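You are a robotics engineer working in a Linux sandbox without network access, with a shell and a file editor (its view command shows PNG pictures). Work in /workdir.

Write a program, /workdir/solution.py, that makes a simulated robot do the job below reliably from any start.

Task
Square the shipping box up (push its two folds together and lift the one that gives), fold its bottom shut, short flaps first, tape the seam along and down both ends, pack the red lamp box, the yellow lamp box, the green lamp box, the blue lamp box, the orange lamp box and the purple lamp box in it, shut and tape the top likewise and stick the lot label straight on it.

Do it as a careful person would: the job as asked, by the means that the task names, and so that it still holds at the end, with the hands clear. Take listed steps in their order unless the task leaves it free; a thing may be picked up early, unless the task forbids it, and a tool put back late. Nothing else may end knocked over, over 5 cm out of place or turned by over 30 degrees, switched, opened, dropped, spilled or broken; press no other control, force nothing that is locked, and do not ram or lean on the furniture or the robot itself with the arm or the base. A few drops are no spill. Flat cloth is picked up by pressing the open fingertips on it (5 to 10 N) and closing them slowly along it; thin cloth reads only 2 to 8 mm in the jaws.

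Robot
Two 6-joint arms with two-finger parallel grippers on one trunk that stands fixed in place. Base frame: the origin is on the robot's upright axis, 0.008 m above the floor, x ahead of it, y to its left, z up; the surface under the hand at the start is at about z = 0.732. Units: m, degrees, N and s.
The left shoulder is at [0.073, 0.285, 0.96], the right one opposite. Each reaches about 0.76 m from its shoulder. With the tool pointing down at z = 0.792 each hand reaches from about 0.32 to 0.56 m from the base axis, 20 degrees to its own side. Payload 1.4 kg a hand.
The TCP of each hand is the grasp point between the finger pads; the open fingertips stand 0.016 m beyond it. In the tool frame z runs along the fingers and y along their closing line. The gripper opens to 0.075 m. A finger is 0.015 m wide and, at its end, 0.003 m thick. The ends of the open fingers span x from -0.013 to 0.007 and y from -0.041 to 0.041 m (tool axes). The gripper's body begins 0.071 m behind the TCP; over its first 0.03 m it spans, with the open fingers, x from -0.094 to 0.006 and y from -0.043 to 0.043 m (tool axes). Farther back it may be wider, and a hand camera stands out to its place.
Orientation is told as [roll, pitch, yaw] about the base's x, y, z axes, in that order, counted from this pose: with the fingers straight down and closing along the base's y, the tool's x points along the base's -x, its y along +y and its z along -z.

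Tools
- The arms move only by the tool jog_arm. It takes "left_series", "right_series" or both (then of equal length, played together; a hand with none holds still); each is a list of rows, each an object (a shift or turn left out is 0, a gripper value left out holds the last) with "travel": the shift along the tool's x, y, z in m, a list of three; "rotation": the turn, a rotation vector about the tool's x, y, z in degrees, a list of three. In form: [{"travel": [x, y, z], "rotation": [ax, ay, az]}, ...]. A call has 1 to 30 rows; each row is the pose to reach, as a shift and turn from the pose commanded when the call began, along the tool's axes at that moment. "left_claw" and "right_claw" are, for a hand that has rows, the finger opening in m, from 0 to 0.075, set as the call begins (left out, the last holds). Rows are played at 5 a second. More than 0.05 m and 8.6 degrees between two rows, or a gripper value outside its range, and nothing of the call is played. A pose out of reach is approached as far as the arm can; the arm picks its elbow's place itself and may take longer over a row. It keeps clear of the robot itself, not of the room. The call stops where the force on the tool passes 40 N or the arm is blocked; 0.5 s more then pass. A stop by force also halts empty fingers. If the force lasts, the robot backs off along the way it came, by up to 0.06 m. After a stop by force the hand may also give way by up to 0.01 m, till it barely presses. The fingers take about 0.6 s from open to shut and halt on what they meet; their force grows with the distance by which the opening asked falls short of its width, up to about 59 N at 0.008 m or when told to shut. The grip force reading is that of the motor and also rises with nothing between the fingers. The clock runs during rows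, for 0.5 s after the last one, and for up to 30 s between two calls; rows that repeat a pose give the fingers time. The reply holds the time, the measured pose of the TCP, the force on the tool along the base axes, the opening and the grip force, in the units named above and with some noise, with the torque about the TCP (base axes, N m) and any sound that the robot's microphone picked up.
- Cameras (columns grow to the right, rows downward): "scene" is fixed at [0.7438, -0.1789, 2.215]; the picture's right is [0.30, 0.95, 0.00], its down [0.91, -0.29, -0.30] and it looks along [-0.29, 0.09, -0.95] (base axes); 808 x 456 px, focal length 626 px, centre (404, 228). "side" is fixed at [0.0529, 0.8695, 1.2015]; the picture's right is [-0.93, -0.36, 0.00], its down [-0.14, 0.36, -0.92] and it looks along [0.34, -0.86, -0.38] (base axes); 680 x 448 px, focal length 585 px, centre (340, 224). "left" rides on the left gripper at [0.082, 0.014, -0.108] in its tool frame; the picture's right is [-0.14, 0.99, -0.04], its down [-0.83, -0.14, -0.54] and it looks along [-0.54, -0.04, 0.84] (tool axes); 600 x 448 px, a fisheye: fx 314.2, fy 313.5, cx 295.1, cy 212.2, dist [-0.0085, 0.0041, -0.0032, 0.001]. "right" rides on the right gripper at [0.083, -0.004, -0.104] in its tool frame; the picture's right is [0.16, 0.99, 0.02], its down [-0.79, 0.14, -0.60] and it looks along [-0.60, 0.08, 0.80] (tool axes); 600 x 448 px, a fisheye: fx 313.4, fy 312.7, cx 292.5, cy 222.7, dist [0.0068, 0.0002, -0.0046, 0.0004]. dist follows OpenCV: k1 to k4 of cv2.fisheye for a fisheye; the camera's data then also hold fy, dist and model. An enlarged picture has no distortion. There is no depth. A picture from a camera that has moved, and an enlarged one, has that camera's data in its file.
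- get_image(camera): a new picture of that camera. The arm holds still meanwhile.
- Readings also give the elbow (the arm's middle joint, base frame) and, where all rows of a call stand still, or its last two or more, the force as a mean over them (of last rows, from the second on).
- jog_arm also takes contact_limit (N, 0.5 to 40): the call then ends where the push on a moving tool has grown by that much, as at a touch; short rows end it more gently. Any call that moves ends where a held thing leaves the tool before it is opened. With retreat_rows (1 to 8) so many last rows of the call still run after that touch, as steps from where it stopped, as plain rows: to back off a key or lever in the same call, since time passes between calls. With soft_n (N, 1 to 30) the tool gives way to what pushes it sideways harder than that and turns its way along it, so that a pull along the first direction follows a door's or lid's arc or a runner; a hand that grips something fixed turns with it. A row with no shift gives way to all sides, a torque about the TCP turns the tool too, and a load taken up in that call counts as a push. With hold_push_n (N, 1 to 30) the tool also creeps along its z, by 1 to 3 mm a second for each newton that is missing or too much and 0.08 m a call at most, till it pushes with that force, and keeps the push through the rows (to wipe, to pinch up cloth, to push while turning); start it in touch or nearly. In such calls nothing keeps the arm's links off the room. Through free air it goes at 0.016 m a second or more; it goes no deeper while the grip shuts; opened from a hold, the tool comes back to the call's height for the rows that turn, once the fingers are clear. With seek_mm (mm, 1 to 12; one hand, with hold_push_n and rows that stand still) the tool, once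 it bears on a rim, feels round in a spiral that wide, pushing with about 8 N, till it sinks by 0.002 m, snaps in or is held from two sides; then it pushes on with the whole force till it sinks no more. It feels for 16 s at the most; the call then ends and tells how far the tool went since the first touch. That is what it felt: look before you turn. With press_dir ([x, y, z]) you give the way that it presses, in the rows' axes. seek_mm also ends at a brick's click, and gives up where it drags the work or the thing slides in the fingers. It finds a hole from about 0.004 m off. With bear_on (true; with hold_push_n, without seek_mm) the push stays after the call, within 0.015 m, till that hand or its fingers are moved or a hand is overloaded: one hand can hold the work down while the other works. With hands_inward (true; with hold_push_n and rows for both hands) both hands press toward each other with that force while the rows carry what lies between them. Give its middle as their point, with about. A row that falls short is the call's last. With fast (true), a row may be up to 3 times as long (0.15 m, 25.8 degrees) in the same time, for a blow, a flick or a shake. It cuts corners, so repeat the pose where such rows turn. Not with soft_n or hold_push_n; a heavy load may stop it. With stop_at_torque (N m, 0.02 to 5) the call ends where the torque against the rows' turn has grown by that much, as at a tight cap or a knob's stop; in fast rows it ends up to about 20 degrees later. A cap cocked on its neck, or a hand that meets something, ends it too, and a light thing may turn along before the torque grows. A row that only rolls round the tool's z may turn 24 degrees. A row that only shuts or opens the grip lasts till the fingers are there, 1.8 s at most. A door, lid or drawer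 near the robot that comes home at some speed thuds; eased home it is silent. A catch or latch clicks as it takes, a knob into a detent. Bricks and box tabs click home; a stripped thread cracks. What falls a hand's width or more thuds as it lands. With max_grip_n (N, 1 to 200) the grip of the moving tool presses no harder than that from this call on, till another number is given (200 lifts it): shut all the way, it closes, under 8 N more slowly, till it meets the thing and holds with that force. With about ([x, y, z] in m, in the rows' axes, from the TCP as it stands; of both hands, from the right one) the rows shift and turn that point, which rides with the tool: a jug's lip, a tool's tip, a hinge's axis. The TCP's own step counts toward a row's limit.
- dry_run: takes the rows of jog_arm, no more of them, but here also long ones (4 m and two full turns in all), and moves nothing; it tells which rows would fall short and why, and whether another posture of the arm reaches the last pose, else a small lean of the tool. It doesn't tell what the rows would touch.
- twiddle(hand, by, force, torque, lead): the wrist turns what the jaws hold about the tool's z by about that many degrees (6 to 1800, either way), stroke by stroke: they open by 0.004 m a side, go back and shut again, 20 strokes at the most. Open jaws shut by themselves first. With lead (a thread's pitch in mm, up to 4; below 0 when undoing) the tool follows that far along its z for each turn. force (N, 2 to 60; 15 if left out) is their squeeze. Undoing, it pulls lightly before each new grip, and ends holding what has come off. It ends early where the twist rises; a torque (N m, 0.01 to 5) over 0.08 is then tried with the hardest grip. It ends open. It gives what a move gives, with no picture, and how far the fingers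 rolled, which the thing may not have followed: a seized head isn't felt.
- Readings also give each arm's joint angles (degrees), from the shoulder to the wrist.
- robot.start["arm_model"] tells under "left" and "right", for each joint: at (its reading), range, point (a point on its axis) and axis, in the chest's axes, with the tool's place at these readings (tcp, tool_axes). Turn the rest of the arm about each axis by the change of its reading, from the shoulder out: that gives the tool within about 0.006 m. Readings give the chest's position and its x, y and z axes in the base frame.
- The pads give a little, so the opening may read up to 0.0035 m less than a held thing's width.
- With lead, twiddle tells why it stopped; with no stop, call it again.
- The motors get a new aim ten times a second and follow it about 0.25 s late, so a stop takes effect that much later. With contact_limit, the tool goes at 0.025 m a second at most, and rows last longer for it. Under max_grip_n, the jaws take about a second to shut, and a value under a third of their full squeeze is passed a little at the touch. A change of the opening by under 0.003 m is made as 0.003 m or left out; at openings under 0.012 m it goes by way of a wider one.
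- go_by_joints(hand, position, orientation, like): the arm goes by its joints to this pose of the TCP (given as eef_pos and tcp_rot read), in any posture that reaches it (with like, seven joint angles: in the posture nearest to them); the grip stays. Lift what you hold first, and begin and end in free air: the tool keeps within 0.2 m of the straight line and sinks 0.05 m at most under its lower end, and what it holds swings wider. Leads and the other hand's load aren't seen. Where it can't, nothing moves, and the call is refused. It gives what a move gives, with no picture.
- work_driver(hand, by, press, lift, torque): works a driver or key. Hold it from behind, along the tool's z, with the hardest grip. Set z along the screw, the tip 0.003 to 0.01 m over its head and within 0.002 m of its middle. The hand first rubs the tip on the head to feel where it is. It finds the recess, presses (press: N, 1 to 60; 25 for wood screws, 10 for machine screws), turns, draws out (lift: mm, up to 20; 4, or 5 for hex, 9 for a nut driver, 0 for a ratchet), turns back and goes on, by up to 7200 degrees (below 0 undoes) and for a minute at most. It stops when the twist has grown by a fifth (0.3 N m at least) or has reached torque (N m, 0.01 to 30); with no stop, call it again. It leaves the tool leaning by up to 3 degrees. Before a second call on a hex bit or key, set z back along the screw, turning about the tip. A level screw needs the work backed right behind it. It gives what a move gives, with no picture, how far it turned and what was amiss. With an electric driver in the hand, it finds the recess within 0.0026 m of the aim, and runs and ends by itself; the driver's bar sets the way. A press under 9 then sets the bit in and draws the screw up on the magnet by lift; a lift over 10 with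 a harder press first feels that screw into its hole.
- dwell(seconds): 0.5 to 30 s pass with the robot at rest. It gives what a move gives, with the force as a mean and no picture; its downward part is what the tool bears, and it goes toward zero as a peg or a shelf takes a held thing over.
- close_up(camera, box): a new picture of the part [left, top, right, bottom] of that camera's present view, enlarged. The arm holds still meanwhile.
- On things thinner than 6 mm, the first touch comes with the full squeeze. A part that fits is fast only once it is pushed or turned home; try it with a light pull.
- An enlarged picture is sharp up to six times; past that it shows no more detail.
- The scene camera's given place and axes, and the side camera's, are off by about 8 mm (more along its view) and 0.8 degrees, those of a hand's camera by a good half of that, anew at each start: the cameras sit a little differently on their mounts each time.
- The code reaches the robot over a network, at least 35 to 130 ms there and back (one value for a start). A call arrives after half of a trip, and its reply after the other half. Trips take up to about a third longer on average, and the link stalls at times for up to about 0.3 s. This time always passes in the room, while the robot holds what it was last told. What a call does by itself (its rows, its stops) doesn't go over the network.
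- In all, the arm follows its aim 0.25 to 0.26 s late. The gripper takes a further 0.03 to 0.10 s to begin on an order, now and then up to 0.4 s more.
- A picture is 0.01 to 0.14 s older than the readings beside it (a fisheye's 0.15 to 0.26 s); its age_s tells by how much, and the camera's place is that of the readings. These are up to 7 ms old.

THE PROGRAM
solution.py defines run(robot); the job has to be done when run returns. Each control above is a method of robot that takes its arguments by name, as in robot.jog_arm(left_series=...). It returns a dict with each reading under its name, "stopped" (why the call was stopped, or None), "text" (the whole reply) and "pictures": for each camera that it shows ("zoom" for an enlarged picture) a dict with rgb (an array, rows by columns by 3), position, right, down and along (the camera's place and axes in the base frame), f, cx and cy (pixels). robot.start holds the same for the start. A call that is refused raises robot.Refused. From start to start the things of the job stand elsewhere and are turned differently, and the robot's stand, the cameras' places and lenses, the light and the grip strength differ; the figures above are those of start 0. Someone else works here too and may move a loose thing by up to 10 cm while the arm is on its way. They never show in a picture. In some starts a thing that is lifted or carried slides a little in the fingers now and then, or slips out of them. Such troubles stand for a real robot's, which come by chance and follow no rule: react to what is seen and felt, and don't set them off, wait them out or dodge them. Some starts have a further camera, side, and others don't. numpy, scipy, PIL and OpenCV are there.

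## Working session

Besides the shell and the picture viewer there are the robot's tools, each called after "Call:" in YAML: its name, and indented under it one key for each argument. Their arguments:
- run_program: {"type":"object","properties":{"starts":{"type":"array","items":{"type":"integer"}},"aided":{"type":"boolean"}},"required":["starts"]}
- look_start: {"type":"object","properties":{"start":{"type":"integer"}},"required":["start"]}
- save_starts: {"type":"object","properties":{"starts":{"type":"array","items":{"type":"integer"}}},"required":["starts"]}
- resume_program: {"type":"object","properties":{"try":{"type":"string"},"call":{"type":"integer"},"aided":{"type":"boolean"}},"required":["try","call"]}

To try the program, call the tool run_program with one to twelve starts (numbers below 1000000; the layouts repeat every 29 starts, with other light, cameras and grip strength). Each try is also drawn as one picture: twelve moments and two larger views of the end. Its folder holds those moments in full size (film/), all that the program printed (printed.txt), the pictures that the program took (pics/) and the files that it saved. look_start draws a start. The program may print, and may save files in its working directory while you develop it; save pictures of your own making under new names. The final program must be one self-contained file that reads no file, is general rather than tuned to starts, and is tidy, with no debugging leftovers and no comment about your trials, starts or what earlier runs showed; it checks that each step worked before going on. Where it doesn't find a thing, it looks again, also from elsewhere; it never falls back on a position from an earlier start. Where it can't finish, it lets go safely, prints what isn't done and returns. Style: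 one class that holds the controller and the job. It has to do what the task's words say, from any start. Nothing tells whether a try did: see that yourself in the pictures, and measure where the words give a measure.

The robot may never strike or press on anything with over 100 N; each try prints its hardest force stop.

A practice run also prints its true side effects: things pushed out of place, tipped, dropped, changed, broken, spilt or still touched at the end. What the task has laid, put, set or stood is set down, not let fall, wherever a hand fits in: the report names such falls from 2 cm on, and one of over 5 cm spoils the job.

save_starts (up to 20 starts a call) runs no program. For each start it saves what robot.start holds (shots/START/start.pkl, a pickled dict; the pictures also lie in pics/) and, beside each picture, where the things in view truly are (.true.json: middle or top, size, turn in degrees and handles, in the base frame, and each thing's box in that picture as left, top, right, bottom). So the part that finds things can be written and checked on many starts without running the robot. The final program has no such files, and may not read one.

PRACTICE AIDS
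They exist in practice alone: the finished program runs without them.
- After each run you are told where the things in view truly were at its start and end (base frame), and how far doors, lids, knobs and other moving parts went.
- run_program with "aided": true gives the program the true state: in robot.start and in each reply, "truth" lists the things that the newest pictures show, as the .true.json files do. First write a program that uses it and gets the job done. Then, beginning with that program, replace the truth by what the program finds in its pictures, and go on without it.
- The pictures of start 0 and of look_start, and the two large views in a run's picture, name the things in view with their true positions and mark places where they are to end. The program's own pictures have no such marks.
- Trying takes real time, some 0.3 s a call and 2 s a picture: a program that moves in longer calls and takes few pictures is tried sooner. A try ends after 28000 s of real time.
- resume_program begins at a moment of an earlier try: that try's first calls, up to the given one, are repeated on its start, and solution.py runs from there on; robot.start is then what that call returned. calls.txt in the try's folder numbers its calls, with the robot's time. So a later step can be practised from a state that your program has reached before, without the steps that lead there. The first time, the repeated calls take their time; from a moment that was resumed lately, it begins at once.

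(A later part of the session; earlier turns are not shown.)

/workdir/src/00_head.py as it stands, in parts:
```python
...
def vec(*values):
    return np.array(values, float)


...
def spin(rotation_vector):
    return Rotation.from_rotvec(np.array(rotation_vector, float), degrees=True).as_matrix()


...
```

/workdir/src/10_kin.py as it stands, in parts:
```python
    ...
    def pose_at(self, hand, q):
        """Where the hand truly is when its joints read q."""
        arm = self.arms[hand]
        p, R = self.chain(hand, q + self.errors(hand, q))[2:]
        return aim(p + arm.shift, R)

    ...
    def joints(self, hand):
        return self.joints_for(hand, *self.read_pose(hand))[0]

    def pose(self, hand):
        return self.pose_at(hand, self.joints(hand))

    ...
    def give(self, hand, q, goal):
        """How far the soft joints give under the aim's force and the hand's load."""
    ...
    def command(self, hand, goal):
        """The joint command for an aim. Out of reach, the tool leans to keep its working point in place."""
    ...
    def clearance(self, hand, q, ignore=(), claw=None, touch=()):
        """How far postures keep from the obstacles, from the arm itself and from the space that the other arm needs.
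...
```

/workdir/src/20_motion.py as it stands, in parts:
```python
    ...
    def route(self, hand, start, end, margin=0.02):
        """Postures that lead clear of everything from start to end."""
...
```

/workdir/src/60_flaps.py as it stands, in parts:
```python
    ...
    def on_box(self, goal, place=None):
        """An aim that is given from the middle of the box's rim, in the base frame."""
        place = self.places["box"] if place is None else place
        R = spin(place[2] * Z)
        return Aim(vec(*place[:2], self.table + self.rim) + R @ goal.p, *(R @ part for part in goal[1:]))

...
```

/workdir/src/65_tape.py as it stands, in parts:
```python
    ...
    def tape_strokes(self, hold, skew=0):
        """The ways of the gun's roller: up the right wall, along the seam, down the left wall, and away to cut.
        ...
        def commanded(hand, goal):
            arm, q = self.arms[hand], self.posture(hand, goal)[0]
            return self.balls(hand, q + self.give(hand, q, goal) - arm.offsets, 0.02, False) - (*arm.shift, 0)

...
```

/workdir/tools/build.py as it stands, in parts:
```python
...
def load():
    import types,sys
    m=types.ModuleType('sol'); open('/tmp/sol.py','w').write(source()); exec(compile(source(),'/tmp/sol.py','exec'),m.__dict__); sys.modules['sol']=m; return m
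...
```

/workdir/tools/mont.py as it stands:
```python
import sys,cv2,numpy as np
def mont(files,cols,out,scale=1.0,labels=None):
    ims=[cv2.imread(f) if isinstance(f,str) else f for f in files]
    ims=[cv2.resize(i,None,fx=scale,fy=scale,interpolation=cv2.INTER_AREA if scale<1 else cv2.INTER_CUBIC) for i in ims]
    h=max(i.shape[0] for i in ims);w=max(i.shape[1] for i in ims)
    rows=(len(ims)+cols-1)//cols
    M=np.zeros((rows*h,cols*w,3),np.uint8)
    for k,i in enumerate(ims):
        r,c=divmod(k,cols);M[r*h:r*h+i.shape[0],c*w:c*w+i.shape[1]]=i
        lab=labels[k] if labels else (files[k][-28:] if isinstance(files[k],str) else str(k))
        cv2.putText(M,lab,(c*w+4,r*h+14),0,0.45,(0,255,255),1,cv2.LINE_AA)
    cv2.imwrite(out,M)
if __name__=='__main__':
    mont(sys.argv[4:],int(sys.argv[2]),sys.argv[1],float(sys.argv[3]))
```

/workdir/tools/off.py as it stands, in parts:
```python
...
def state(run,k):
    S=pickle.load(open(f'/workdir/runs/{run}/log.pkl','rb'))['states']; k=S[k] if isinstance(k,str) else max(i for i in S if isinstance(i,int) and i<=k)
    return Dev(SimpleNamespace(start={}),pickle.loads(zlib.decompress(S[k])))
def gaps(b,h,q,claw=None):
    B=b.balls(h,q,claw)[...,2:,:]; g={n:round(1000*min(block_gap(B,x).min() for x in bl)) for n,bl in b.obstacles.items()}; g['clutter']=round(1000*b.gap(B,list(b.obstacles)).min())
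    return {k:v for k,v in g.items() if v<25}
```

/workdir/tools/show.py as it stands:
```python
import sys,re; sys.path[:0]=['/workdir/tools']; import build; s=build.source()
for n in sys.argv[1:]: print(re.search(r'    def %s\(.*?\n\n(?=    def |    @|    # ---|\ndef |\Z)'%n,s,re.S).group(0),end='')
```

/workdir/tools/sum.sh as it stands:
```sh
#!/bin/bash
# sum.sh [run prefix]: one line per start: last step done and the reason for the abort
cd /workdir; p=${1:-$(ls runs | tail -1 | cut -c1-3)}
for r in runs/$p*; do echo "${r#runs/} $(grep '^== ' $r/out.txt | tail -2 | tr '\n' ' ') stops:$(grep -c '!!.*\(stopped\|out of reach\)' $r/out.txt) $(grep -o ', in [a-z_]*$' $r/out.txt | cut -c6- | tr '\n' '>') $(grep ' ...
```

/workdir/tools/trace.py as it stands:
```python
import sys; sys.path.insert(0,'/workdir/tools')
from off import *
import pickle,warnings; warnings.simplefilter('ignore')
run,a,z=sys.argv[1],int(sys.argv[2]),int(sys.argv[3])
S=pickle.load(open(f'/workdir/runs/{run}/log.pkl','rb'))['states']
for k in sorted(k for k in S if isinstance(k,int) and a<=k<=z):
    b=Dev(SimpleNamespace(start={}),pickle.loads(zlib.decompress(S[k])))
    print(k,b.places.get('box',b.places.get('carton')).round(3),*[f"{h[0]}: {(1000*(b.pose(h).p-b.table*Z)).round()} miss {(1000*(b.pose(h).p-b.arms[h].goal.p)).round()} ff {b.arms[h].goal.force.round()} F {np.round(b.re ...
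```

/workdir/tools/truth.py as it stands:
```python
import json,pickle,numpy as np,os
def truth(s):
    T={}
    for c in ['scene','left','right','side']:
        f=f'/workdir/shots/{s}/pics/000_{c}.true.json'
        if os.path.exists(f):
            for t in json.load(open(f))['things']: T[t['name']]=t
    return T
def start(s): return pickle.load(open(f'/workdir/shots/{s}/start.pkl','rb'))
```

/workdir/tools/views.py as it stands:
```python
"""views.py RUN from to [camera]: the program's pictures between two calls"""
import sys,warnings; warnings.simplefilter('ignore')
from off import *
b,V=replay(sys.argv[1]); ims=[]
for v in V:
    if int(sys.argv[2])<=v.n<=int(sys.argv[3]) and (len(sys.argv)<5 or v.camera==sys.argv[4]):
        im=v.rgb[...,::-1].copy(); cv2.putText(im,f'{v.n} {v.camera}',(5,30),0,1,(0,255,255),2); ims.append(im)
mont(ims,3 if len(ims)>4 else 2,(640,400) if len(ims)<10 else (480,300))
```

```bash
cd /workdir; bash tools/sum.sh 144; grep 'AGAIN\|nudge 0\.\|repark\|stopped\|tilt\|FALLEN\|ANEW' runs/144*/out.txt | cut -c10-200; for s in 231 233 235; do echo; echo "--- $s"; tail -42 runs/144_start$s/out.txt | cut -c1-220; done
```

```text
144_start217 == [556] t=1234.1 s19 == [556] t=1234.1 end  stops:1  
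144_start228 == [551] t=1181.3 s19 == [551] t=1181.3 end  stops:0  
144_start229 == [540] t=1148.8 s19 == [540] t=1148.8 end  stops:0  
144_start231 == [312] t=682.0 s9 == [326] t=702.1 end  stops:1 see_through>let_go>stand_back>argmin>_wrapfunc> ValueError: attempt to get argmin of an empty sequence
144_start232 == [509] t=1103.5 s19 == [509] t=1103.5 end  stops:0  
144_start233 == [460] t=1013.3 s16 == [511] t=1098.6 end  stops:2 run>main>see_through>find_fallen>locate> InterruptedError: a thing has slipped out of the left hand
RuntimeError: the gun isn't to be seen
144_start234 == [547] t=1209.2 s19 == [547] t=1209.2 end  stops:0  
144_start235 == [419] t=903.9 s16 == [719] t=1489.9 end  stops:15 travel>travel>play>fall_short> RuntimeError: a pose was out of reach
144_start236 == [574] t=1288.5 s19 == [574] t=1288.5 end  stops:0  
144_start237 == [529] t=1170.2 s19 == [529] t=1170.2 end  stops:0  
144_start238 == [548] t=1156.6 s19 == [548] t=1156.6 end  stops:0  
144_start239 == [528] t=1143.1 s19 == [528] t=1143.1 end  stops:0  
start217/out.txt:   tilt -8 0.0053
start217/out.txt:[507] !! stopped in row 4 (left hand): the held thing left the tool; the commanded pose is now the measured one
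start217/out.txt:   FALLEN ('left', 'gun') [0.5703 0.5176 0.803 ]
start228/out.txt:   repark -10.964296065051315 1.0 1.0
start231/out.txt:   AGAIN: the carton doesn't open
start231/out.txt:   repark -8.120258148818886 0.7739455884203206 1.0
start231/out.txt:   AGAIN: the hand gets no hold of the yellow lamp box
start231/out.txt:   ANEW the right arm finds no clear way
start233/out.txt:[117] !! stopped in row 2 (right hand): the force on the tool passed its limit at 40 N (the readings are from after the stop); the commanded pose is now the measured one
start233/out.txt:   AGAIN: the carton doesn't open
start233/out.txt:[473] !! stopped in row 9 (left hand): the held thing left the tool; the commanded pose is now the measured one
start233/out.txt:   FALLEN ('left', 'gun') [0.4881 0.591  0.9533]
start234/out.txt:   tilt -8 0.0025
start235/out.txt: 29S 37 10 8 8 8   AGAIN: left end
start235/out.txt: 53 59 28 20 11 8   AGAIN: left end
start235/out.txt:   AGAIN: the tape doesn't go on in one piece
start235/out.txt:   AGAIN: right end
start235/out.txt:   AGAIN: right end
start235/out.txt:   AGAIN: the tape doesn't go on in one piece
start235/out.txt:   tilt -8 0.0019
start235/out.txt:   AGAIN: right end
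start235/out.txt:   AGAIN: right end
start235/out.txt:   AGAIN: the tape doesn't go on in one piece
start235/out.txt:   ANEW the tape doesn't go on in one piece
start235/out.txt:   ANEW the right arm finds no clear way
start235/out.txt:[649] !! stopped in row 3 (left hand): the held thing left the tool; the commanded pose is now the measured one
start235/out.txt:   FALLEN ('left', 'gun') [0.4199 0.468  0.7976]
start235/out.txt:   AGAIN: right end
start235/out.txt:   AGAIN: right end
start235/out.txt:   AGAIN: the tape doesn't go on in one piece
start235/out.txt:   ANEW a pose was out of reach
start236/out.txt:   AGAIN: the hand gets no hold of the orange lamp box
start236/out.txt:   nudge 0.03 -0.45 0.3
start237/out.txt:   tilt 15 0.0034
start237/out.txt:   nudge 0.012 -0.83 0.02
start238/out.txt:   repark -10.441441401534604 1.0 1.0
start238/out.txt:   tilt -8 0.0036

--- 231
[274] reach (travel) -44.5 left [ 22.  63.  14. 105. 118. -91.]
   box [  0.424   0.082 -67.025  87.445  89.197  90.     90.     89.596] 0.98
   apart 0.22419134360720452
   box [  0.413   0.075 -65.807  92.205   0.885   0.09    0.691   1.228] 0.99

== [285] t=629.2 s7
   done: turn it over cpu 1
   least free yellow 0.11692836975213021
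   box [  0.413   0.075 -65.813  92.479   0.945   0.311   0.826   1.362] 0.99
   apart 0.22668406981030415
   box [  0.418   0.058 -56.094  92.373   1.042   0.064   1.395   1.171] 0.99

== [296] t=650.5 s8
   done: bring it to the lamp boxes cpu 4
[305] reach (travel) -64.3 right [ 49.  43.  14. 102.  95. 109.]
   box [  0.418   0.058 -56.103  92.539   0.925   0.046   1.179   1.577] 0.98
   miss 0.00459906049737191
[312] reach -12.4 right [ 48.  60.  14.  92.  93. 109.]

== [312] t=682.0 s9
   done: pack the red lamp box cpu 1
[314] reach (travel) -23.3 right [ 48.  55.  14.  96.  93. 109.]
   AGAIN: the hand gets no hold of the yellow lamp box
   ANEW the right arm finds no clear way
ABORT            ~~~~~~~~~~~~~^^^^^^^
  File "solution.py", line 2210, in see_through
    self.let_go(hand)
    ~~~~~~~~~~~^^^^^^
  File "solution.py", line 2222, in let_go
    self.stand_back(hand)
    ~~~~~~~~~~~~~~~^^^^^^
  File "solution.py", line 593, in stand_back
    self.travel(hand, self.pose_at(hand, q[np.argmin(hidden + 0.05 * near + far / 5000)]))
                                           ~~~~~~~~~^^^^^^^^^^^^^^^^^^^^^^^^^^^^^^^^^^^
    return _wrapfunc(a, 'argmin', axis=axis, out=out, **kwds)
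    return bound(*args, **kwds)
ValueError: attempt to get argmin of an empty sequence


== [326] t=702.1 end

--- 233
   box [  0.442   0.059 -68.457  92.816  -1.21   90.     89.656  90.017] 1.02
   miss left [-6.  4. -3.]
  [451] (0, 90, 90, 90) T: [0.515, 0.087, 0.795] -69.0 90 in [0.444, 0.06, 0.746] th [88.2] bt=-3 fb=90 ft=90 lb=89 lt=89 rt=89
   nudge 0 0.3 0.3
   box [  0.442   0.058 -68.419  92.645  -0.891  90.     89.904  90.097] 1.02
   box [  0.442   0.06  -68.6    92.8    90.     90.     89.782  90.085] 1.01
   miss left [ -4. -17.   1.]
  [458] (90, 90, 90, 90) T: [0.515, 0.087, 0.795] -69.0 90 in [0.444, 0.06, 0.746] th [88.2, 91.8] bt=90 ft=90 lt=90 rt=90

== [460] t=1013.3 s16
   done: fold its top shut cpu 2
   box [  0.442   0.058 -68.619  92.395  90.     90.     89.609  90.144] 0.96
   taping ease 0.511437175159576 -0.8660254037844387
   gun ease 1.0
   box [  0.442   0.058 -68.832  92.983  90.     90.     89.6    90.156] 1.0
[473] !! heard: thud, thud
[473] !! stopped in row 9 (left hand): the held thing left the tool; the commanded pose is now the measured one
   FALLEN ('left', 'gun') [0.4881 0.591  0.9533]
ABORT  raise InterruptedError(f"a thing has slipped out of the {hand} hand")
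InterruptedError: a thing has slipped out of the left hand

During handling of the above exception, another exception occurred:

Traceback (most recent call last):
  File "solution.py", line 2314, in run
    try: main(s)
         ~~~~^^^
  File "solution.py", line 2331, in main
    t=time.process_time(); s.see_through(*step); s.done=i+1; s.mark(f's{i+1}'); P('   done:',what,'cpu',round(time.process_time()-t))
                           ~~~~~~~~~~~~~^^^^^^^
  File "solution.py", line 2204, in see_through
    self.find_fallen()
    ~~~~~~~~~~~~~~~~^^
  File "solution.py", line 2195, in find_fallen
    self.locate(name, hand, guess, 0.25)
    ~~~~~~~~~~~^^^^^^^^^^^^^^^^^^^^^^^^^
  File "solution.py", line 1061, in locate
    raise RuntimeError(f"the {title(name)} isn't to be seen")
RuntimeError: the gun isn't to be seen


== [511] t=1098.6 end

--- 235
   box [  0.528   0.072 -96.289  91.056  90.     90.     90.     89.989] 0.07
[670] reach (travel) -113.8 left [ -5.  40.  14. 137. 122. -76.]
   seat [ 0.0004 -0.0001 -0.0001 -0.0935 -0.2225 -0.0689] 0.62
   roll [-8.4 -1.9  0.1] 0.28 up 0
   press [-197.    1.   -1.] [ 68. -58. -99.] 26
 -55 -62 -57 -48 -39 -30 -21[685] !! right hand out of reach, approached as far as the arm can: row 23 (row 23: the arm would meet the robot's body; short by 0.01 m and 2.0 degrees)
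   box [  0.494   0.077 -30.078  90.932  90.     90.     90.     90.   ] 0.05
   AGAIN: right end
   seat [ 0.0005 -0.0002 -0.0002 -0.1042 -0.6652 -0.0452] 0.68
   roll [-12.7  -1.    0.2] 0.24 up 0
   press [-233.  -19.   -6.] [ 88. -48. -87.] 26
 -36 -45 -39 -29 -19 -10 -1[701] !! right hand out of reach, approached as far as the arm can: row 19 (row 19: the arm would meet the robot's body; short by 0.009 m and 2.0 degrees)
[701] reach -46.1 right [ 80.  90.  14.  13. 164.  19.]
   box [  0.38    0.263 -70.148  90.789  90.     90.     90.     90.   ] 0.0
   AGAIN: right end
[708] reach (travel) -71.3 left [ -5.  46.  14. 131. 120. -76.]
   seat [ 0.0017 -0.0003 -0.0002  0.0835  4.5938 -0.0866] 0.67
   miss 0.005693004715537686
   AGAIN: the tape doesn't go on in one piece
   box [  0.38    0.263 -70.148  90.789  90.     90.     90.     90.   ] 0.0
   taping ease -1.5024450339401867 -0.8910065241883678
   gun ease -1.043693504208965
[717] REFUSED go_by_joints it found no way there; nothing moved
[718] !! right hand out of reach, approached as far as the arm can: row 1 (row 1: the arm would meet the robot's body; short by 0.033 m and 3.0 degrees)
   ANEW a pose was out of reach
ABORT ("right", self.on_box(strokes.give_way[1]), 0.02)
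    ~~~~~~~~~~~^^^^^^^^^^^^^^^^^^^^^^^^^^^^^^^^^^^^^^^^^^^^^^^^^
  File "solution.py", line 2298, in travel
    s.worst = (0,); BoxPacker.travel(s, *a, **k); s.mark()
                    ~~~~~~~~~~~~~~~~^^^^^^^^^^^^
  File "solution.py", line 562, in travel
    self.play({hand: way}, None if claw is None else {hand: claw}, pace=0.4 if self.bears(hand) else 1)
    ~~~~~~~~~^^^^^^^^^^^^^^^^^^^^^^^^^^^^^^^^^^^^^^^^^^^^^^^^^^^^^^^^^^^^^^^^^^^^^^^^^^^^^^^^^^^^^^^^^^
  File "solution.py", line 447, in play
    self.fall_short(rows, max(map(float, re.findall(r"short by ([\d.]+) m", reply["text"])), default=1))
    ~~~~~~~~~~~~~~~^^^^^^^^^^^^^^^^^^^^^^^^^^^^^^^^^^^^^^^^^^^^^^^^^^^^^^^^^^^^^^^^^^^^^^^^^^^^^^^^^^^^^
  File "solution.py", line 457, in fall_short
    raise RuntimeError("a pose was out of reach")
RuntimeError: a pose was out of reach


== [719] t=1489.9 end
```

```bash
cd /workdir; sed -n '/ s16$/,$p' runs/144_start235/out.txt | head -60 | cut -c1-220; ./py tools/trace.py 144_start235 445 470
```

```text
== [419] t=903.9 s16
   done: fold its top shut cpu 2
   box [  0.452   0.061 -70.046  91.283  89.671  90.     90.     89.527] 0.96
   taping ease 0.8277679371770565 -0.8660254037844387
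   gun ease 1.0
   box [  0.452   0.061 -70.021  91.081  89.749  90.     90.     89.469] 0.95
[434] reach (travel) -63.3 left [ -2.  46.  14. 134. 121. -72.]
   seat [ 0.0005 -0.0002 -0.0001 -0.0657  0.0651 -0.0177] 0.59
   roll [-8.2 -3.   0.1] 0.26 up 0
   press [-6.  5.  3.] [ 8. -6. -8.] 16
 -41 -46R -43 -34R -24 -14R -5 9R 5RRRRR   box [  0.453   0.062 -70.148  90.789  89.174  90.     90.     89.821] 1.03
   seat [-0.     -0.0001 -0.0001 -0.0366  0.925  -0.0677] 0.58
   roll [-5.   0.1  0. ] 0.23 up -0.9
   press [ 48. -34.  37.] [-16. -50. -54.] 26
[462] !! heard: snap
 29S 37 10 8 8 8   AGAIN: left end
   seat [-0.0001 -0.0001 -0.0002 -0.0537  0.9094 -0.0453] 0.6
   roll [-6.  -0.9  0.1] 0.19 up -1.0
   press [ 59. -38.  51.] [-21. -50. -53.] 26
 53 59 28 20 11 8   AGAIN: left end
   seat [-0.0001 -0.0002 -0.0002 -0.0462  1.0196 -0.006 ] 0.59
   roll [-6.2 -2.4  0.1] 0.17 up -3.0
   press [ 70. -42.  71.] [-28. -49. -50.] 26
 79 87 47 39 30 22[504] reach (travel) -12.1 left [ -2.  33.  63.  97. 120. -72.]
   seat [-0.0003 -0.0001 -0.0002  0.046   3.3327 -0.2116] 0.68
   miss 0.006020547824643119
   AGAIN: the tape doesn't go on in one piece
   box [  0.567   0.064 -95.253  90.519  90.01   90.     90.     90.018] 0.14
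   taping ease -2.7841576990159718 -0.9781476007338056
   gun ease 1.0
[513] reach (travel) -27.8 right [ 15.  -1.  46. 114.  90.  -0.]
   box [  0.567   0.064 -95.253  90.509  90.01   90.     90.     90.017] 0.14
[526] !! the left forearm leant on something, up to 11 N
[527] !! the left forearm leant on something, up to 9 N
   seat [-0.      0.0002  0.     -0.0605 -0.2651 -0.2826] 0.78
   roll [-1.   2.5 -0.1] 0.28 up 0
[530] !! left hand out of reach, approached as far as the arm can: row 1 (row 1: the arm would meet the other arm; short by 0.008 m and 2.0 degrees)
[530] !! the left forearm leant on something, up to 5 N
[530] reach -23.5 left [ 56.  71.  14.  44. 160.  47.]
[531] !! left hand out of reach, approached as far as the arm can: row 6 (row 6: the arm would meet the other arm; short by 0.009 m and 4.0 degrees)
[531] !! right hand out of reach, approached as far as the arm can: row 6 (row 6: the arm would meet the other arm; short by 0.006 m and 1.0 degrees)
[531] !! the left forearm leant on something, up to 16 N
   press [-56.  29.  58.] [  25.  -57. -100.] 26
[532] !! left hand out of reach, approached as far as the arm can: row 1 (row 1: the arm would meet the other arm; short by 0.006 m and 0.0 degrees)
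[532] !! the left forearm leant on something, up to 10 N
 15[533] !! left hand out of reach, approached as far as the arm can: row 1 (row 1: the arm would meet the other arm; short by 0.005 m and 0.0 degrees)
[533] !! the left forearm leant on something, up to 10 N
 15[534] !! the left forearm leant on something, up to 10 N
 12[535] !! the left forearm leant on something, up to 10 N
 10[536] !! the left forearm leant on something, up to 6 N
 7 7 16   box [  0.547   0.064 -73.474  91.713  90.     90.     90.     89.639] 0.26
   AGAIN: right end
   seat [-0.      0.0003  0.     -0.039  -0.2166 -0.2517] 0.86
   roll [ 0.7  1.7 -0.1] 0.21 up 0
[545] !! left hand out of reach, approached as far as the arm can: row 1 (row 1: the arm is stretched; short by 0.003 m and 1.0 degrees)
   press [-3. 14. 71.] [  38.  -69. -108.] 26
 13 18 19 26 33 44 52   box [  0.547   0.064 -73.51   91.581  90.     90.     90.     89.631] 0.27
   AGAIN: right end
   seat [ 0.0027  0.0003  0.0001 -0.139  -2.0234  0.1937] 0.64
   miss 0.004850440315692928
445 [  0.45    0.067 -70.021  91.081] l: [505. -23. 279.] miss [2. 2. 2.] ff [-3.  7.  0.] F [ 0. -4. -7.] r: [478.  41. 114.] miss [ -2. -10.  -8.] ff [  2.  -5. -19.] F [-4.  2. 20.]
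446 [  0.45    0.067 -70.021  91.081] l: [505. -23. 290.] miss [2. 2. 3.] ff [-3.  7.  0.] F [-0. -6. -6.] r: [478.  41. 114.] miss [ -2. -10.  -8.] ff [  2.  -5. -19.] F [-3.  2. 20.]
447 [  0.45    0.067 -70.021  91.081] l: [506. -23. 299.] miss [2. 3. 3.] ff [-3.  7.  0.] F [ 2. -4. -4.] r: [478.  41. 114.] miss [ -2. -10.  -8.] ff [  2.  -5. -19.] F [-4.  2. 18.]
448 [  0.45    0.067 -70.021  91.081] l: [505. -28. 303.] miss [ 2. -3.  8.] ff [0. 0. 0.] F [ 1. -1. -3.] r: [477.  45. 116.] miss [ -2. -11.  -6.] ff [  0.   0. -19.] F [-4. -3. 20.]
449 [  0.451   0.064 -70.021  91.081] l: [504. -28. 331.] miss [ 1. -2.  1.] ff [0. 0. 0.] F [ 2. -4. -3.] r: [476.  46. 116.] miss [ -2. -11.  -6.] ff [  0.   0. -19.] F [-3. -3. 20.]
450 [  0.451   0.064 -70.021  91.081] l: [496. -15. 313.] miss [-3. -3. -4.] ff [  0.   0. -10.] F [ 0. -1.  6.] r: [476.  46. 116.] miss [ -2. -11.  -6.] ff [  0.   0. -19.] F [ 0. -2. 18.]
451 [  0.451   0.064 -70.021  91.081] l: [496. -15. 313.] miss [-2. -3. -4.] ff [  0.   0. -10.] F [-1. -1.  6.] r: [366.   6.  97.] miss [-0.  0.  2.] ff [0. 0. 0.] F [ 0.  1. -2.]
453 [  0.451   0.064 -70.021  91.081] l: [404. 243. 284.] miss [-1. -2. -6.] ff [ 0.  0. -8.] F [ 1. -1.  3.] r: [366.   6.  97.] miss [-0.  0.  2.] ff [0. 0. 0.] F [-0. -0.  1.]
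454 [  0.451   0.064 -70.021  91.081] l: [404. 243. 284.] miss [-1. -2. -6.] ff [ 0.  0. -8.] F [ 1. -1.  3.] r: [366.   6.  97.] miss [-0.  0.  2.] ff [0. 0. 0.] F [-0. -0.  1.]
455 [  0.453   0.062 -70.148  90.789] l: [404. 245. 284.] miss [-1. -0. -6.] ff [ 0.  0. -8.] F [ 0. -0.  3.] r: [497. -60. 135.] miss [ 1. -1.  1.] ff [0. 0. 0.] F [-5. -1. -1.]
456 [  0.453   0.062 -70.148  90.789] l: [404. 245. 284.] miss [-1. -0. -6.] ff [ 0.  0. -8.] F [1. 0. 2.] r: [453. -55.  46.] miss [-34. -20. -58.] ff [ -1.   2. -12.] F [-3. -1. -0.]
458 [  0.453   0.062 -70.148  90.789] l: [404. 245. 284.] miss [-1. -0. -6.] ff [ 0.  0. -8.] F [ 1. -1.  2.] r: [453. -55.  46.] miss [-35. -20. -58.] ff [ -1.   2. -12.] F [-1. -0.  1.]
459 [  0.453   0.062 -70.148  90.789] l: [404. 245. 284.] miss [-1. -0. -6.] ff [ 0.  0. -8.] F [ 1. -1.  2.] r: [453. -55.  46.] miss [-35. -20. -58.] ff [ -1.   2. -12.] F [-1. -0.  1.]
460 [  0.453   0.062 -70.148  90.789] l: [388. 307. 255.] miss [ 7.  1. 23.] ff [0. 0. 0.] F [-0. -1.  1.] r: [453. -55.  46.] miss [-35. -20. -58.] ff [ -1.   2. -12.] F [ 0. -0.  0.]
461 [  0.453   0.062 -70.148  90.789] l: [381. 265. 252.] miss [ -3. -36.  18.] ff [ 3. -7.  0.] F [ 1.  1. -5.] r: [435. -37.  50.] miss [-52.  -2. -54.] ff [ -2.   7. -12.] F [-4. -2.  1.]
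462 [  0.469   0.016 -70.148  90.789] l: [400. 219. 264.] miss [ -0. -36.  30.] ff [ 3. -7.  0.] F [ 0. -0. -2.] r: [435. -37.  50.] miss [-52.  -3. -54.] ff [ -2.   7. -12.] F [-0. -0.  0.]
463 [  0.469   0.016 -70.148  90.789] l: [400. 219. 273.] miss [  0. -37.  30.] ff [ 3. -7.  0.] F [-1. -0. -6.] r: [435. -37.  50.] miss [-52.  -3. -54.] ff [ -2.   7. -12.] F [-1. -1. -0.]
464 [  0.469   0.016 -70.148  90.789] l: [396. 221. 249.] miss [ -4. -35.  16.] ff [ 3. -7. -1.] F [-2.  0. -6.] r: [435. -37.  50.] miss [-52.  -3. -54.] ff [ -2.   7. -12.] F [-0. -0. -0.]
465 [  0.469   0.016 -70.148  90.789] l: [398. 220. 247.] miss [ -2. -36.  23.] ff [ 3. -7. -1.] F [-0.  1. -2.] r: [435. -37.  50.] miss [-52.  -3. -54.] ff [ -2.   7. -12.] F [ 0. -0.  1.]
466 [  0.469   0.016 -70.148  90.789] l: [401. 220. 246.] miss [  1. -36.  30.] ff [ 3. -7. -1.] F [-0.  0. -2.] r: [435. -37.  50.] miss [-52.  -3. -54.] ff [ -2.   7. -12.] F [-1.  0.  1.]
467 [  0.469   0.016 -70.148  90.789] l: [403. 219. 244.] miss [  3. -37.  37.] ff [ 3. -7. -1.] F [ 1.  1. -2.] r: [435. -37.  50.] miss [-52.  -3. -54.] ff [ -2.   7. -12.] F [-1.  0.  0.]
468 [  0.469   0.016 -70.148  90.789] l: [412. 246. 249.] miss [12. -9. 42.] ff [0. 0. 0.] F [ 1. -1. -0.] r: [467. -95.  47.] miss [-37. -15. -57.] ff [ -1.   2. -12.] F [ 2.  0. -1.]
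469 [  0.461   0.039 -70.148  90.789] l: [410. 217. 284.] miss [-4. -3. -5.] ff [ 0.  0. -8.] F [-2.  0.  2.] r: [467. -95.  47.] miss [-37. -15. -57.] ff [ -1.   2. -12.] F [-0.  0. -1.]
```

```bash
cd /workdir; ./py tools/trace.py 144_start233 462 475; ./py tools/trace.py 144_start231 313 326; cat > /tmp/e9.py <<'EOF'
import sys; sys.path[:0]=['/workdir/tools']
from off import *
b=state('144_start231',326); print(b.obstacles.get('bump'), b.places['yellow'])
b=state('144_start233',472); print(b.places['gun'],b.places['label'],b.joints('left').round(), b.pose('left').p)
b=state('144_start233',476); print(b.joints('left').round(), b.pose('left').p)
EOF
./py /tmp/e9.py; sed -n 470,475p runs/144_start233/calls.txt | cut -c1-300
```

```text
462 [  0.442   0.06  -68.6    92.8  ] l: [231. 397. 290.] miss [ 2. -0.  1.] ff [0. 0. 0.] F [2. 0. 0.] r: [467.  47. 115.] miss [-3. -2. -7.] ff [  0.   0. -17.] F [ 0. -1. 17.]
463 [  0.442   0.058 -68.619  92.395] l: [231. 397. 290.] miss [ 2. -0.  1.] ff [0. 0. 0.] F [ 0.  0. -0.] r: [467.  49. 119.] miss [-4.  1. -3.] ff [  0.   0. -19.] F [-3. -4. 19.]
464 [  0.442   0.058 -68.619  92.395] l: [231. 397. 290.] miss [ 2. -0.  1.] ff [0. 0. 0.] F [ 0.  0. -0.] r: [467.  49. 119.] miss [-4.  1. -3.] ff [  0.   0. -19.] F [-3. -4. 19.]
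465 [  0.442   0.058 -68.832  92.983] l: [514. 589.  93.] miss [ 1. -1.  1.] ff [0. 0. 0.] F [-6. -7.  1.] r: [467.  48. 118.] miss [-3. -1. -4.] ff [  0.   0. -19.] F [-3. -3. 18.]
467 [  0.442   0.058 -68.832  92.983] l: [514. 591.  94.] miss [ 2. -0.  3.] ff [0. 0. 0.] F [-2. -3. -0.] r: [467.  48. 118.] miss [-3. -1. -4.] ff [  0.   0. -19.] F [-2. -3. 19.]
468 [  0.442   0.058 -68.832  92.983] l: [514. 589.  17.] miss [2. 0. 6.] ff [0. 0. 0.] F [4. 7. 1.] r: [467.  48. 118.] miss [-3. -1. -4.] ff [  0.   0. -19.] F [-2. -2. 18.]
471 [  0.442   0.058 -68.832  92.983] l: [514. 590.  17.] miss [2. 1. 6.] ff [0. 0. 0.] F [-1. -1.  2.] r: [467.  47. 118.] miss [-3. -1. -4.] ff [  0.   0. -19.] F [-2. -2. 20.]
472 [  0.442   0.058 -68.832  92.983] l: [513. 588.  54.] miss [ 1. -1.  0.] ff [0. 0. 0.] F [ 8.  7. -7.] r: [467.  48. 118.] miss [-3. -1. -4.] ff [  0.   0. -19.] F [-2. -2. 20.]
313 [  0.418   0.058 -56.103  92.539] l: [217. 390. 327.] miss [-2. -1. -5.] ff [0. 0. 0.] F [ 0. -1. -0.] r: [394. 122. 235.] miss [ 1. -2. -4.] ff [0. 0. 0.] F [5. 5. 2.]
314 [  0.418   0.058 -56.103  92.539] l: [217. 390. 327.] miss [-2. -1. -5.] ff [0. 0. 0.] F [ 0. -0. -1.] r: [ 313. -178.  144.] miss [1. 2. 2.] ff [0. 0. 0.] F [1. 1. 2.]
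316 [  0.418   0.058 -56.103  92.539] l: [217. 390. 327.] miss [-2. -1. -5.] ff [0. 0. 0.] F [ 0. -1. -1.] r: [ 313. -178.  144.] miss [1. 2. 2.] ff [0. 0. 0.] F [0. 0. 1.]
317 [  0.418   0.058 -56.103  92.539] l: [217. 390. 327.] miss [-2. -1. -5.] ff [0. 0. 0.] F [-0. -0. -2.] r: [ 313. -178.   82.] miss [ 2.  1. 20.] ff [0. 0. 0.] F [-2. -2. 16.]
318 [  0.418   0.058 -56.103  92.539] l: [217. 390. 327.] miss [-2. -1. -5.] ff [0. 0. 0.] F [ 1. -1. -1.] r: [ 313. -177.   80.] miss [ 2.  2. 30.] ff [0. 0. 0.] F [-3. -5. 23.]
319 [  0.418   0.058 -56.103  92.539] l: [217. 390. 327.] miss [-2. -1. -5.] ff [0. 0. 0.] F [ 0. -0. -1.] r: [ 309. -179.  140.] miss [-3.  0. -2.] ff [0. 0. 0.] F [-1. -1. -3.]
320 [  0.418   0.058 -56.103  92.539] l: [215. 389. 325.] miss [-2. -1. -2.] ff [0. 0. 0.] F [ 1. -1.  2.] r: [ 309. -177.  139.] miss [-2.  2. -3.] ff [0. 0. 0.] F [-0.  0. -1.]
322 [  0.418   0.058 -56.103  92.539] l: [201. 383. 399.] miss [-1.  2. -2.] ff [0. 0. 0.] F [ 0. -2. -2.] r: [ 309. -177.  139.] miss [-2.  2. -3.] ff [0. 0. 0.] F [ 0.  0. -1.]
323 [  0.418   0.058 -56.103  92.539] l: [231. 400. 297.] miss [-0.  3.  2.] ff [0. 0. 0.] F [-0.  2.  2.] r: [ 309. -178.  139.] miss [-2.  2. -3.] ff [0. 0. 0.] F [-0.  0. -1.]
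324 [  0.418   0.058 -56.103  92.539] l: [231. 400. 297.] miss [0. 3. 2.] ff [0. 0. 0.] F [1. 1. 0.] r: [ 310. -177.  139.] miss [ 0.  0. -0.] ff [0. 0. 0.] F [0. 0. 0.]
326 [  0.418   0.058 -56.103  92.539] l: [231. 400. 297.] miss [0. 3. 2.] ff [0. 0. 0.] F [1. 1. 0.] r: [ 310. -178.  216.] miss [ 0. -0. -3.] ff [0. 0. 0.] F [-2. -1. -2.]
[Block(centre=array([ 0.0947, -0.2883,  0.9523]), R=array([[1., 0., 0.],
       [0., 1., 0.],
       [0., 0., 1.]]), half=array([0.006, 0.006, 0.006]))] [ 0.3116 -0.1792 58.8296  0.0465  0.085   0.    ]
[  0.5254   0.5765 -42.258 ] [  0.4135   0.4681 -89.98     0.0751] [-46.  70.  44.  65.  60.  90.] [0.513  0.5881 0.7903]
[-46.  70.  44.  65.  60.  90.] [0.513  0.5881 0.7903]
470 1027.6 s dwell
471 1027.7 s get_image
472 1029.5 s jog_arm
473 1032.6 s jog_arm
474 1033.9 s dwell
475 1034.8 s go_by_joints
```

```bash
cd /workdir; cat > /tmp/e10.py <<'EOF'
import sys,pickle,glob,numpy as np
# find the jumps of things between successive pictures with truth
for r in sorted(glob.glob('/workdir/runs/'+sys.argv[1]+'*')):
    try: V=pickle.load(open(r+'/log.pkl','rb'))['views']
    except Exception: continue
    for v in V:
        v=v[1]
        if int(sys.argv[2])<=v['n']<=int(sys.argv[3]):
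            t=v['truth']; print(v['n'],v['camera'],{k:(t[k].get('centre') or t[k].get('top'),t[k].get('yaw')) for k in t if k in sys.argv[4:]})
EOF
./py /tmp/e10.py 144_start235 420 475 'shipping box inside'; ./py /tmp/e10.py 144_start231 300 326 'yellow lamp box'; sed -n 453,458p runs/144_start235/calls.txt; sed -n 312,320p runs/144_start231/calls.txt; ls runs/144_start235; cd tools; ../py views.py 144_start235 450 460 scene
```

```text
421 scene {'shipping box inside': ([0.451, 0.063, 0.741], -70.0)}
423 scene {'shipping box inside': ([0.451, 0.063, 0.741], -70.0)}
426 left {'shipping box inside': ([0.451, 0.063, 0.741], -70.0)}
430 left {'shipping box inside': ([0.451, 0.063, 0.741], -70.0)}
437 left {'shipping box inside': ([0.452, 0.063, 0.741], -70.0)}
438 scene {'shipping box inside': ([0.452, 0.063, 0.741], -70.0)}
454 scene {'shipping box inside': ([0.452, 0.063, 0.741], -70.0)}
458 left {'shipping box inside': ([0.495, 0.09, 0.741], -44.0)}
459 scene {'shipping box inside': ([0.495, 0.09, 0.741], -44.0)}
471 left {'shipping box inside': ([0.513, 0.072, 0.741], -45.0)}
472 scene {'shipping box inside': ([0.513, 0.072, 0.741], -45.0)}
300 right {'yellow lamp box': ([0.314, -0.181, 0.774], -121.0)}
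306 scene {'yellow lamp box': ([0.314, -0.181, 0.774], -121.0)}
313 scene {'yellow lamp box': ([0.314, -0.181, 0.774], -121.0)}
316 right {'yellow lamp box': ([0.314, -0.181, 0.774], -121.0)}
453 980.5 s jog_arm
454 980.6 s close_up
455 983.6 s jog_arm
456 985.7 s jog_arm
457 986.8 s dwell
458 987.0 s get_image
312 682.1 s close_up
313 685.9 s jog_arm
314 687.0 s dwell
315 687.1 s get_image
316 689.2 s jog_arm
317 690.1 s jog_arm
318 692.1 s jog_arm
319 693.5 s jog_arm
320 694.9 s jog_arm
calls.txt
film
film.png
log.pkl
out.txt
pics
printed.txt
solution.py
```

View /workdir/view/a.png

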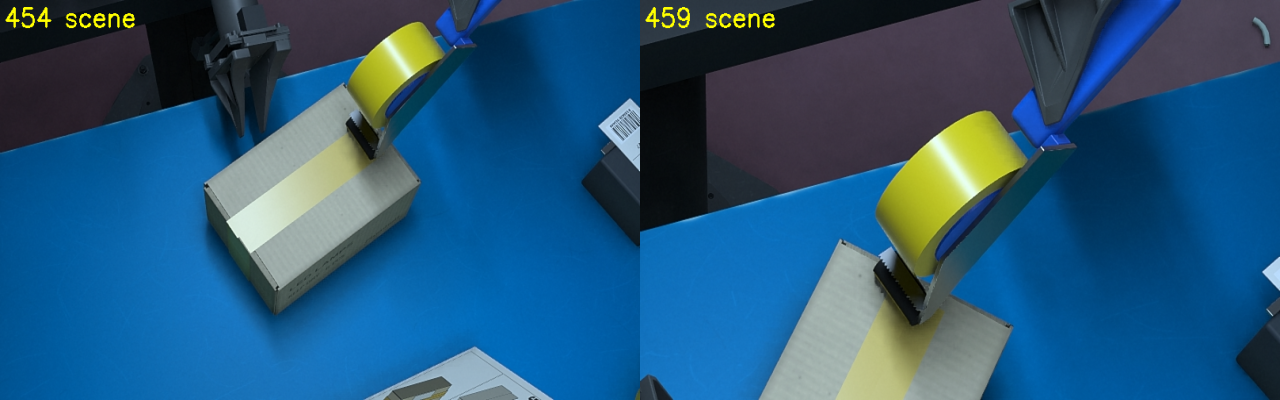

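```bash
cd /workdir; ./py tools/show.py clearance gap ease; cat > /tmp/e11.py <<'EOF'
import sys; sys.path[:0]=['/workdir/tools']
from off import *
b=state('144_start235',454); h='right'; arm=b.arms[h]
st=b.tape_strokes(b.arms['left'].load.hold); goal=b.on_box(st.hold_end[0]); arm.claw=0.032
end=b.command(h,goal); sag=b.give(h,end,goal); q0=b.joints(h)
print(q0.round(),arm.commanded.round(),end.round(),b.clearance(h,np.array([q0,end-sag])))
way=b.route(h,q0,end-sag); print(np.round(way))
pl=b.places['box']; R=spin(pl[2]*Z); o=vec(*pl[:2],b.table+b.rim)
for a,c in zip([q0]+way,way):
    for q in np.linspace(a,c,8): print(q.round(),((b.pose_at(h,q).p-o)@R*1000).round(),gaps(b,h,q),round(1000*b.clearance(h,q)))
EOF
./py /tmp/e11.py
```

```text
    def clearance(self, hand, q, ignore=(), claw=None, touch=()):
        """How far postures keep from the obstacles, from the arm itself and from the space that the other arm needs.

        The fingers and what they hold may touch the obstacles named in touch.
        """
        balls = self.balls(hand, q, claw)
        apart = np.linalg.norm(balls[..., :8, None, :3] - balls[..., None, 18::2, :3], axis=-1)
        gaps = [self.gap(balls[..., 2:, :], (*ignore, *touch)),
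                (apart - balls[..., :8, 3:] - balls[..., None, 18::2, 3]).min((-1, -2))]
        body = balls[..., balls.reshape(-1, *balls.shape[-2:])[0, :, 3] > 0.005, :]
        gaps += [block_gap(body, block) for name in touch for block in self.obstacles[name]]
        if "arm" not in ignore:
            gaps.append(ball_gap(balls, self.balls(OTHER[hand], self.arms[OTHER[hand]].commanded)) - 0.02)
        return np.min(gaps, 0)

    def gap(self, balls, ignore=()):
        """How far sets of balls keep from the obstacles."""
        gaps = [block_gap(balls, block) for name, blocks in self.obstacles.items() if name not in ignore
                for block in blocks]
        for field, height in self.clutter:
            above = np.maximum(balls[..., 2] - self.table - height, 0)
            gaps.append((np.hypot(self.on_map(field, balls), above) - balls[..., 3]).min(-1))
        return np.min(gaps, 0)

    def ease(self, hand, aims, ignore=(), claw=None, touch=("table",)):
        """How well a hand can take these aims: 1 with room to spare, below 0 where it can't."""
        room = min(self.room(hand, goal) for goal in aims)
        if room < -15:
            return room / 5
        gap = self.clearance(hand, np.array([self.posture(hand, goal)[0] for goal in aims]), ignore, claw, touch).min()
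        return min(1, room / 8) / 2 + min(1, gap / 0.015) / 2 + min(0, room / 8, gap / 0.008)

[ 68.  33. 132. -42. 155.  20.] [ 68.  33. 132. -41. 155.  21.] [14. 36. 94. 15. 50. 23.] [-0.022   0.0285]
[[ 39.  20. 113. -13. 107.  21.]
 [ 14.  36.  94.  15.  50.  23.]]
[ 68.  33. 132. -42. 155.  20.] [  26. -101.  -18.] {'box': 13, 'clutter': -22} -22
[ 64.  31. 129. -38. 148.  20.] [ 26. -78. -13.] {'box': -3, 'clutter': -12} -12
[ 60.  29. 126. -34. 141.  21.] [ 29. -56.  -5.] {'box': -4, 'clutter': 8} -4
[ 56.  28. 124. -30. 135.  21.] [ 34. -36.   4.] {'box': -1} -1
[ 52.  26. 121. -26. 128.  21.] [ 41. -18.  16.] {'box': 12} 12
[ 47.  24. 118. -22. 121.  21.] [50. -2. 30.] {} 28
[ 43.  22. 115. -17. 114.  21.] [61. 11. 46.] {} 44
[ 39.  20. 113. -13. 107.  21.] [73. 22. 65.] {} 56
[ 39.  20. 113. -13. 107.  21.] [73. 22. 65.] {} 56
[ 36.  23. 110.  -9.  98.  21.] [79. 25. 49.] {} 45
[ 32.  25. 107.  -5.  90.  22.] [86. 25. 35.] {} 30
[ 29.  27. 105.  -1.  82.  22.] [93. 22. 24.] {'box': 18} 18
[ 25.  29. 102.   3.  74.  22.] [101.  18.  17.] {'box': 14} 14
[22. 32. 99.  7. 66. 23.] [109.  12.  14.] {'box': 14} 14
[18. 34. 97. 11. 58. 23.] [118.   6.  15.] {'box': 19} 19
[14. 36. 94. 15. 50. 23.] [128.  -0.  19.] {} 28
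```

```bash
cd /workdir; for r in runs/1[2-4]*; do if grep -q FALLEN $r/out.txt 2>/dev/null; then echo "$r $(grep FALLEN $r/out.txt | tr '\n' ' ') $(grep '^== ' $r/out.txt | tail -2 | head -1)"; fi; done; echo; for r in runs/1[34]*; do if grep -q ' s19$' $r/out.txt 2>/dev/null; then grep -o 'box \[.*\] [0-9.]*$' $r/out.txt | awk '$NF<0.75{print FILENAME, $NF}' | tr '\n' ' '; fi; done; ls runs/144_start233/film
```

```text
runs/120_start12    FALLEN ('left', 'gun') [0.5041 0.2313 0.8106]  == [561] t=1171.9 s19
runs/122_start127    FALLEN ('left', 'gun') [0.5615 0.317  0.803 ]  == [589] t=1199.5 s19
runs/122_start131    FALLEN ('left', 'gun') [0.4418 0.5287 0.8134]  == [553] t=1092.5 s19
runs/123_start126    FALLEN ('right', 'red') [ 0.3437 -0.2171  0.8331]  == [186] t=385.9 s5
runs/124_start126    FALLEN ('left', 'gun') [0.4989 0.3179 0.7939]  == [448] t=900.0 s16
runs/131_start185    FALLEN ('left', 'gun') [0.5354 0.6164 0.8146]  == [588] t=1231.4 s19
runs/131_start187    FALLEN ('left', 'gun') [0.3813 0.4965 0.7841]  == [75] t=120.2 s1
runs/133_start187    FALLEN ('left', 'gun') [0.3946 0.5161 0.7915]  == [169] t=367.1 s5
runs/138_start197    FALLEN ('left', 'gun') [0.4353 0.5622 0.8235]  == [464] t=1056.9 s16
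runs/144_start217    FALLEN ('left', 'gun') [0.5703 0.5176 0.803 ]  == [556] t=1234.1 s19
runs/144_start233    FALLEN ('left', 'gun') [0.4881 0.591  0.9533]  == [460] t=1013.3 s16
runs/144_start235    FALLEN ('left', 'gun') [0.4199 0.468  0.7976]  == [419] t=903.9 s16

- 0.71 - 0.64 - 0.69 - 0.72 - 0.72 - 0.7 - 0.7 - 0.6 - 0.66 - 0.7 - 0.67 - 0.66 - 0.69 - 0.65 - 0.7 - 0.71 - 0.64 - 0.67 - 0.66 - 0.71 - 0.73 - 0.73 - 0.74 - 0.7 - 0.71 - 0.72 - 0.73 - 0.74 - 0.59 - 0.67 - 0.72 - 0.72 - 0.73 - 0.63 - 0.69 - 0.74 - 0.66 - 0.7 - 0.73 - 0.73 - 0.71 - 0.74 - 0.74 - 0.69 - 0.73 - 0.72 - 0.73 - 0.73 - 0.7 - 0.73 - 0.71 - 0.69 - 0.68 - 0.74 00_0s.png
01_32s.png
02_69s.png
03_105s.png
04_181s.png
05_254s.png
06_337s.png
07_479s.png
08_658s.png
09_814s.png
10_965s.png
11_1099s.png
```

```bash
cd /workdir; cd tools; ../py views.py 144_start233 464 486 scene
```

```text
(no output)
```

View /workdir/runs/144_start233/film.png

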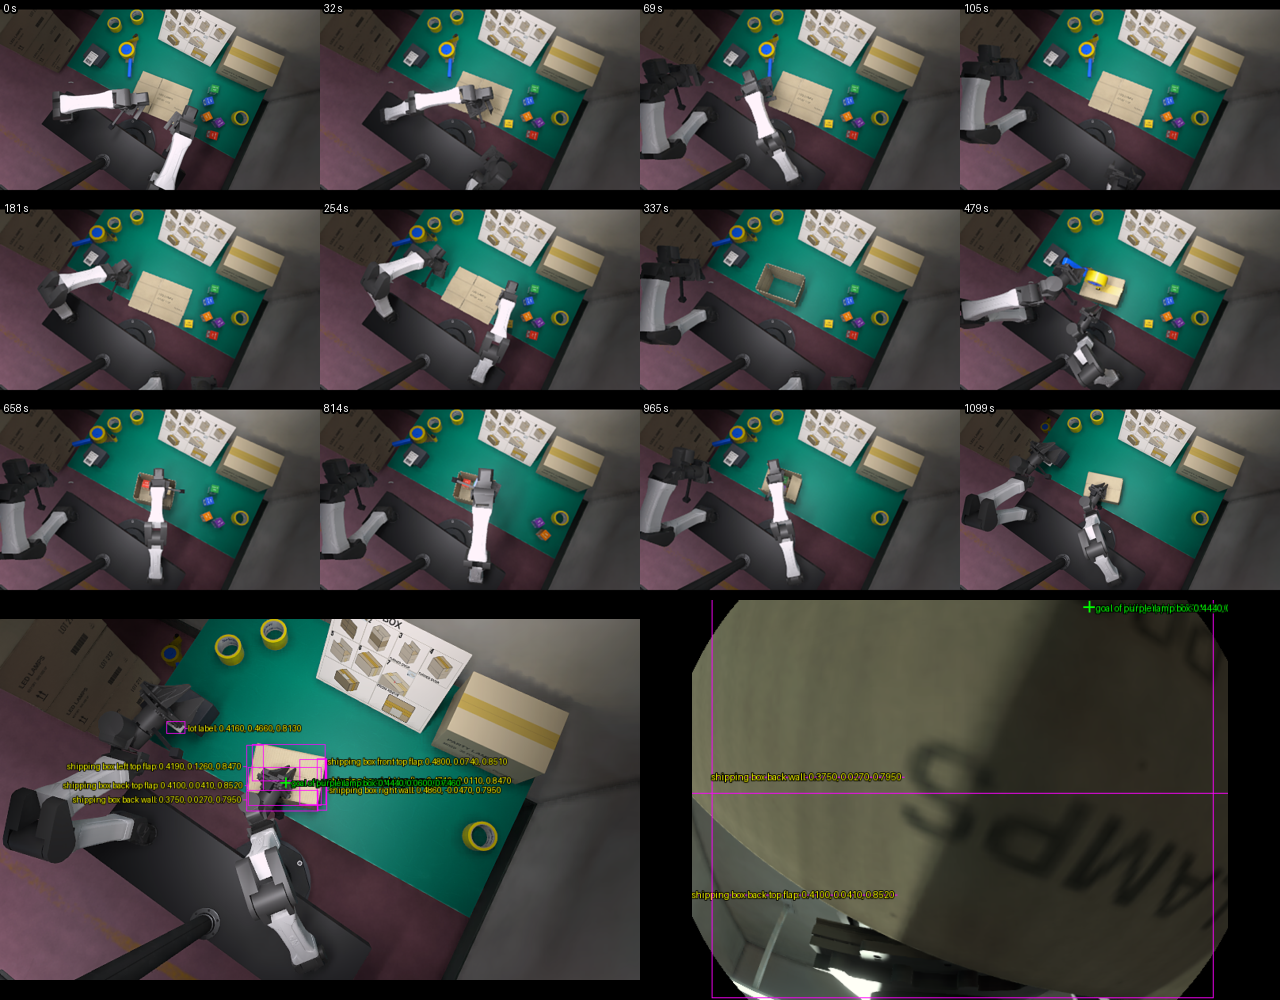

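```bash
cd /workdir; for r in 124_start126 131_start187 133_start187 138_start197; do echo "--- $r"; grep -A8 FALLEN runs/$r/out.txt | cut -c1-160 | grep -v '^ *File\|~~\|\^\^'; grep '^[A-Za-z]*Error' runs/$r/out.txt; done; ./py tools/mont.py view/b.png 2 1.0 $(for r in 124_start126 131_start187 133_start187 138_start197; do ls runs/$r/film/11_*; done)
```

```text
--- 124_start126
   FALLEN ('left', 'gun') [0.4989 0.3179 0.7939]
   box [  0.455   0.055 -69.082  92.401  89.764  90.133  90.     90.   ] 0.91
   taping ease 0.8819880289770717 -0.8660254037844387
   gun ease -1.0078445829937415
[483] reach (travel) -33.4 left [-20.  63.  13. 107.  79. -91.]
   seat [-0.001   0.0002 -0.      0.0498  4.3813  0.5772] 0.87
   box [  0.455   0.055 -69.046  92.504  89.732  90.135  90.     90.   ] 0.91
[492] reach (travel) -8.3 left [-35.  70.  25.  95.  61.  73.]
ABORT s = self.insist(partial(self.tape_right_end, hold), "the tape doesn't stick on the right end", 4)
RuntimeError: the left hand gets no hold of the gun
--- 131_start187
   FALLEN ('left', 'gun') [0.3813 0.4965 0.7841]
ABORT    raise InterruptedError(f"a thing has slipped out of the {hand} hand")
InterruptedError: a thing has slipped out of the left hand

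During handling of the above exception, another exception occurred:

Traceback (most recent call last):
InterruptedError: a thing has slipped out of the left hand
RuntimeError: the gun isn't to be seen
--- 133_start187
   FALLEN ('left', 'gun') [0.3946 0.5161 0.7915]
   box [  0.404   0.076 -66.79   87.318  90.     89.954  89.469  89.787] 0.93
   taping ease 0.09788594542007394 -0.9271838545667874
   gun ease 0.5867476027043274
   box [  0.392   0.071 -67.024  87.781  90.     89.903  89.465  89.723] 0.87
   repark 0.5867476027043274 0.6661190615957694 1.0
   seat [ 0.0005  0.0002  0.     -0.1352 -1.5056 -0.161 ] 0.9
   roll [-3.4  2.2 -0.1] 0.38 up 0
   press [1. 1. 3.] [17.  5. -3.] 9
RuntimeError: a pose was out of reach
--- 138_start197
   FALLEN ('left', 'gun') [0.4353 0.5622 0.8235]
   box [  0.446   0.064 -65.32   91.454  90.     90.042  89.474  89.664] 1.01
   taping ease 0.6315428388052169 -0.8660254037844387
   gun ease 0.10452315698140174
   box [  0.446   0.064 -65.327  91.443  90.     90.083  89.446  89.641] 1.01
   repark 0.10452315698140174 0.576545623652415 1.0
   AGAIN: the hand gets no hold of the tape gun
   AGAIN: the hand gets no hold of the tape gun
   AGAIN: the hand gets no hold of the tape gun
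RuntimeError: the hand gets no hold of the tape gun
```

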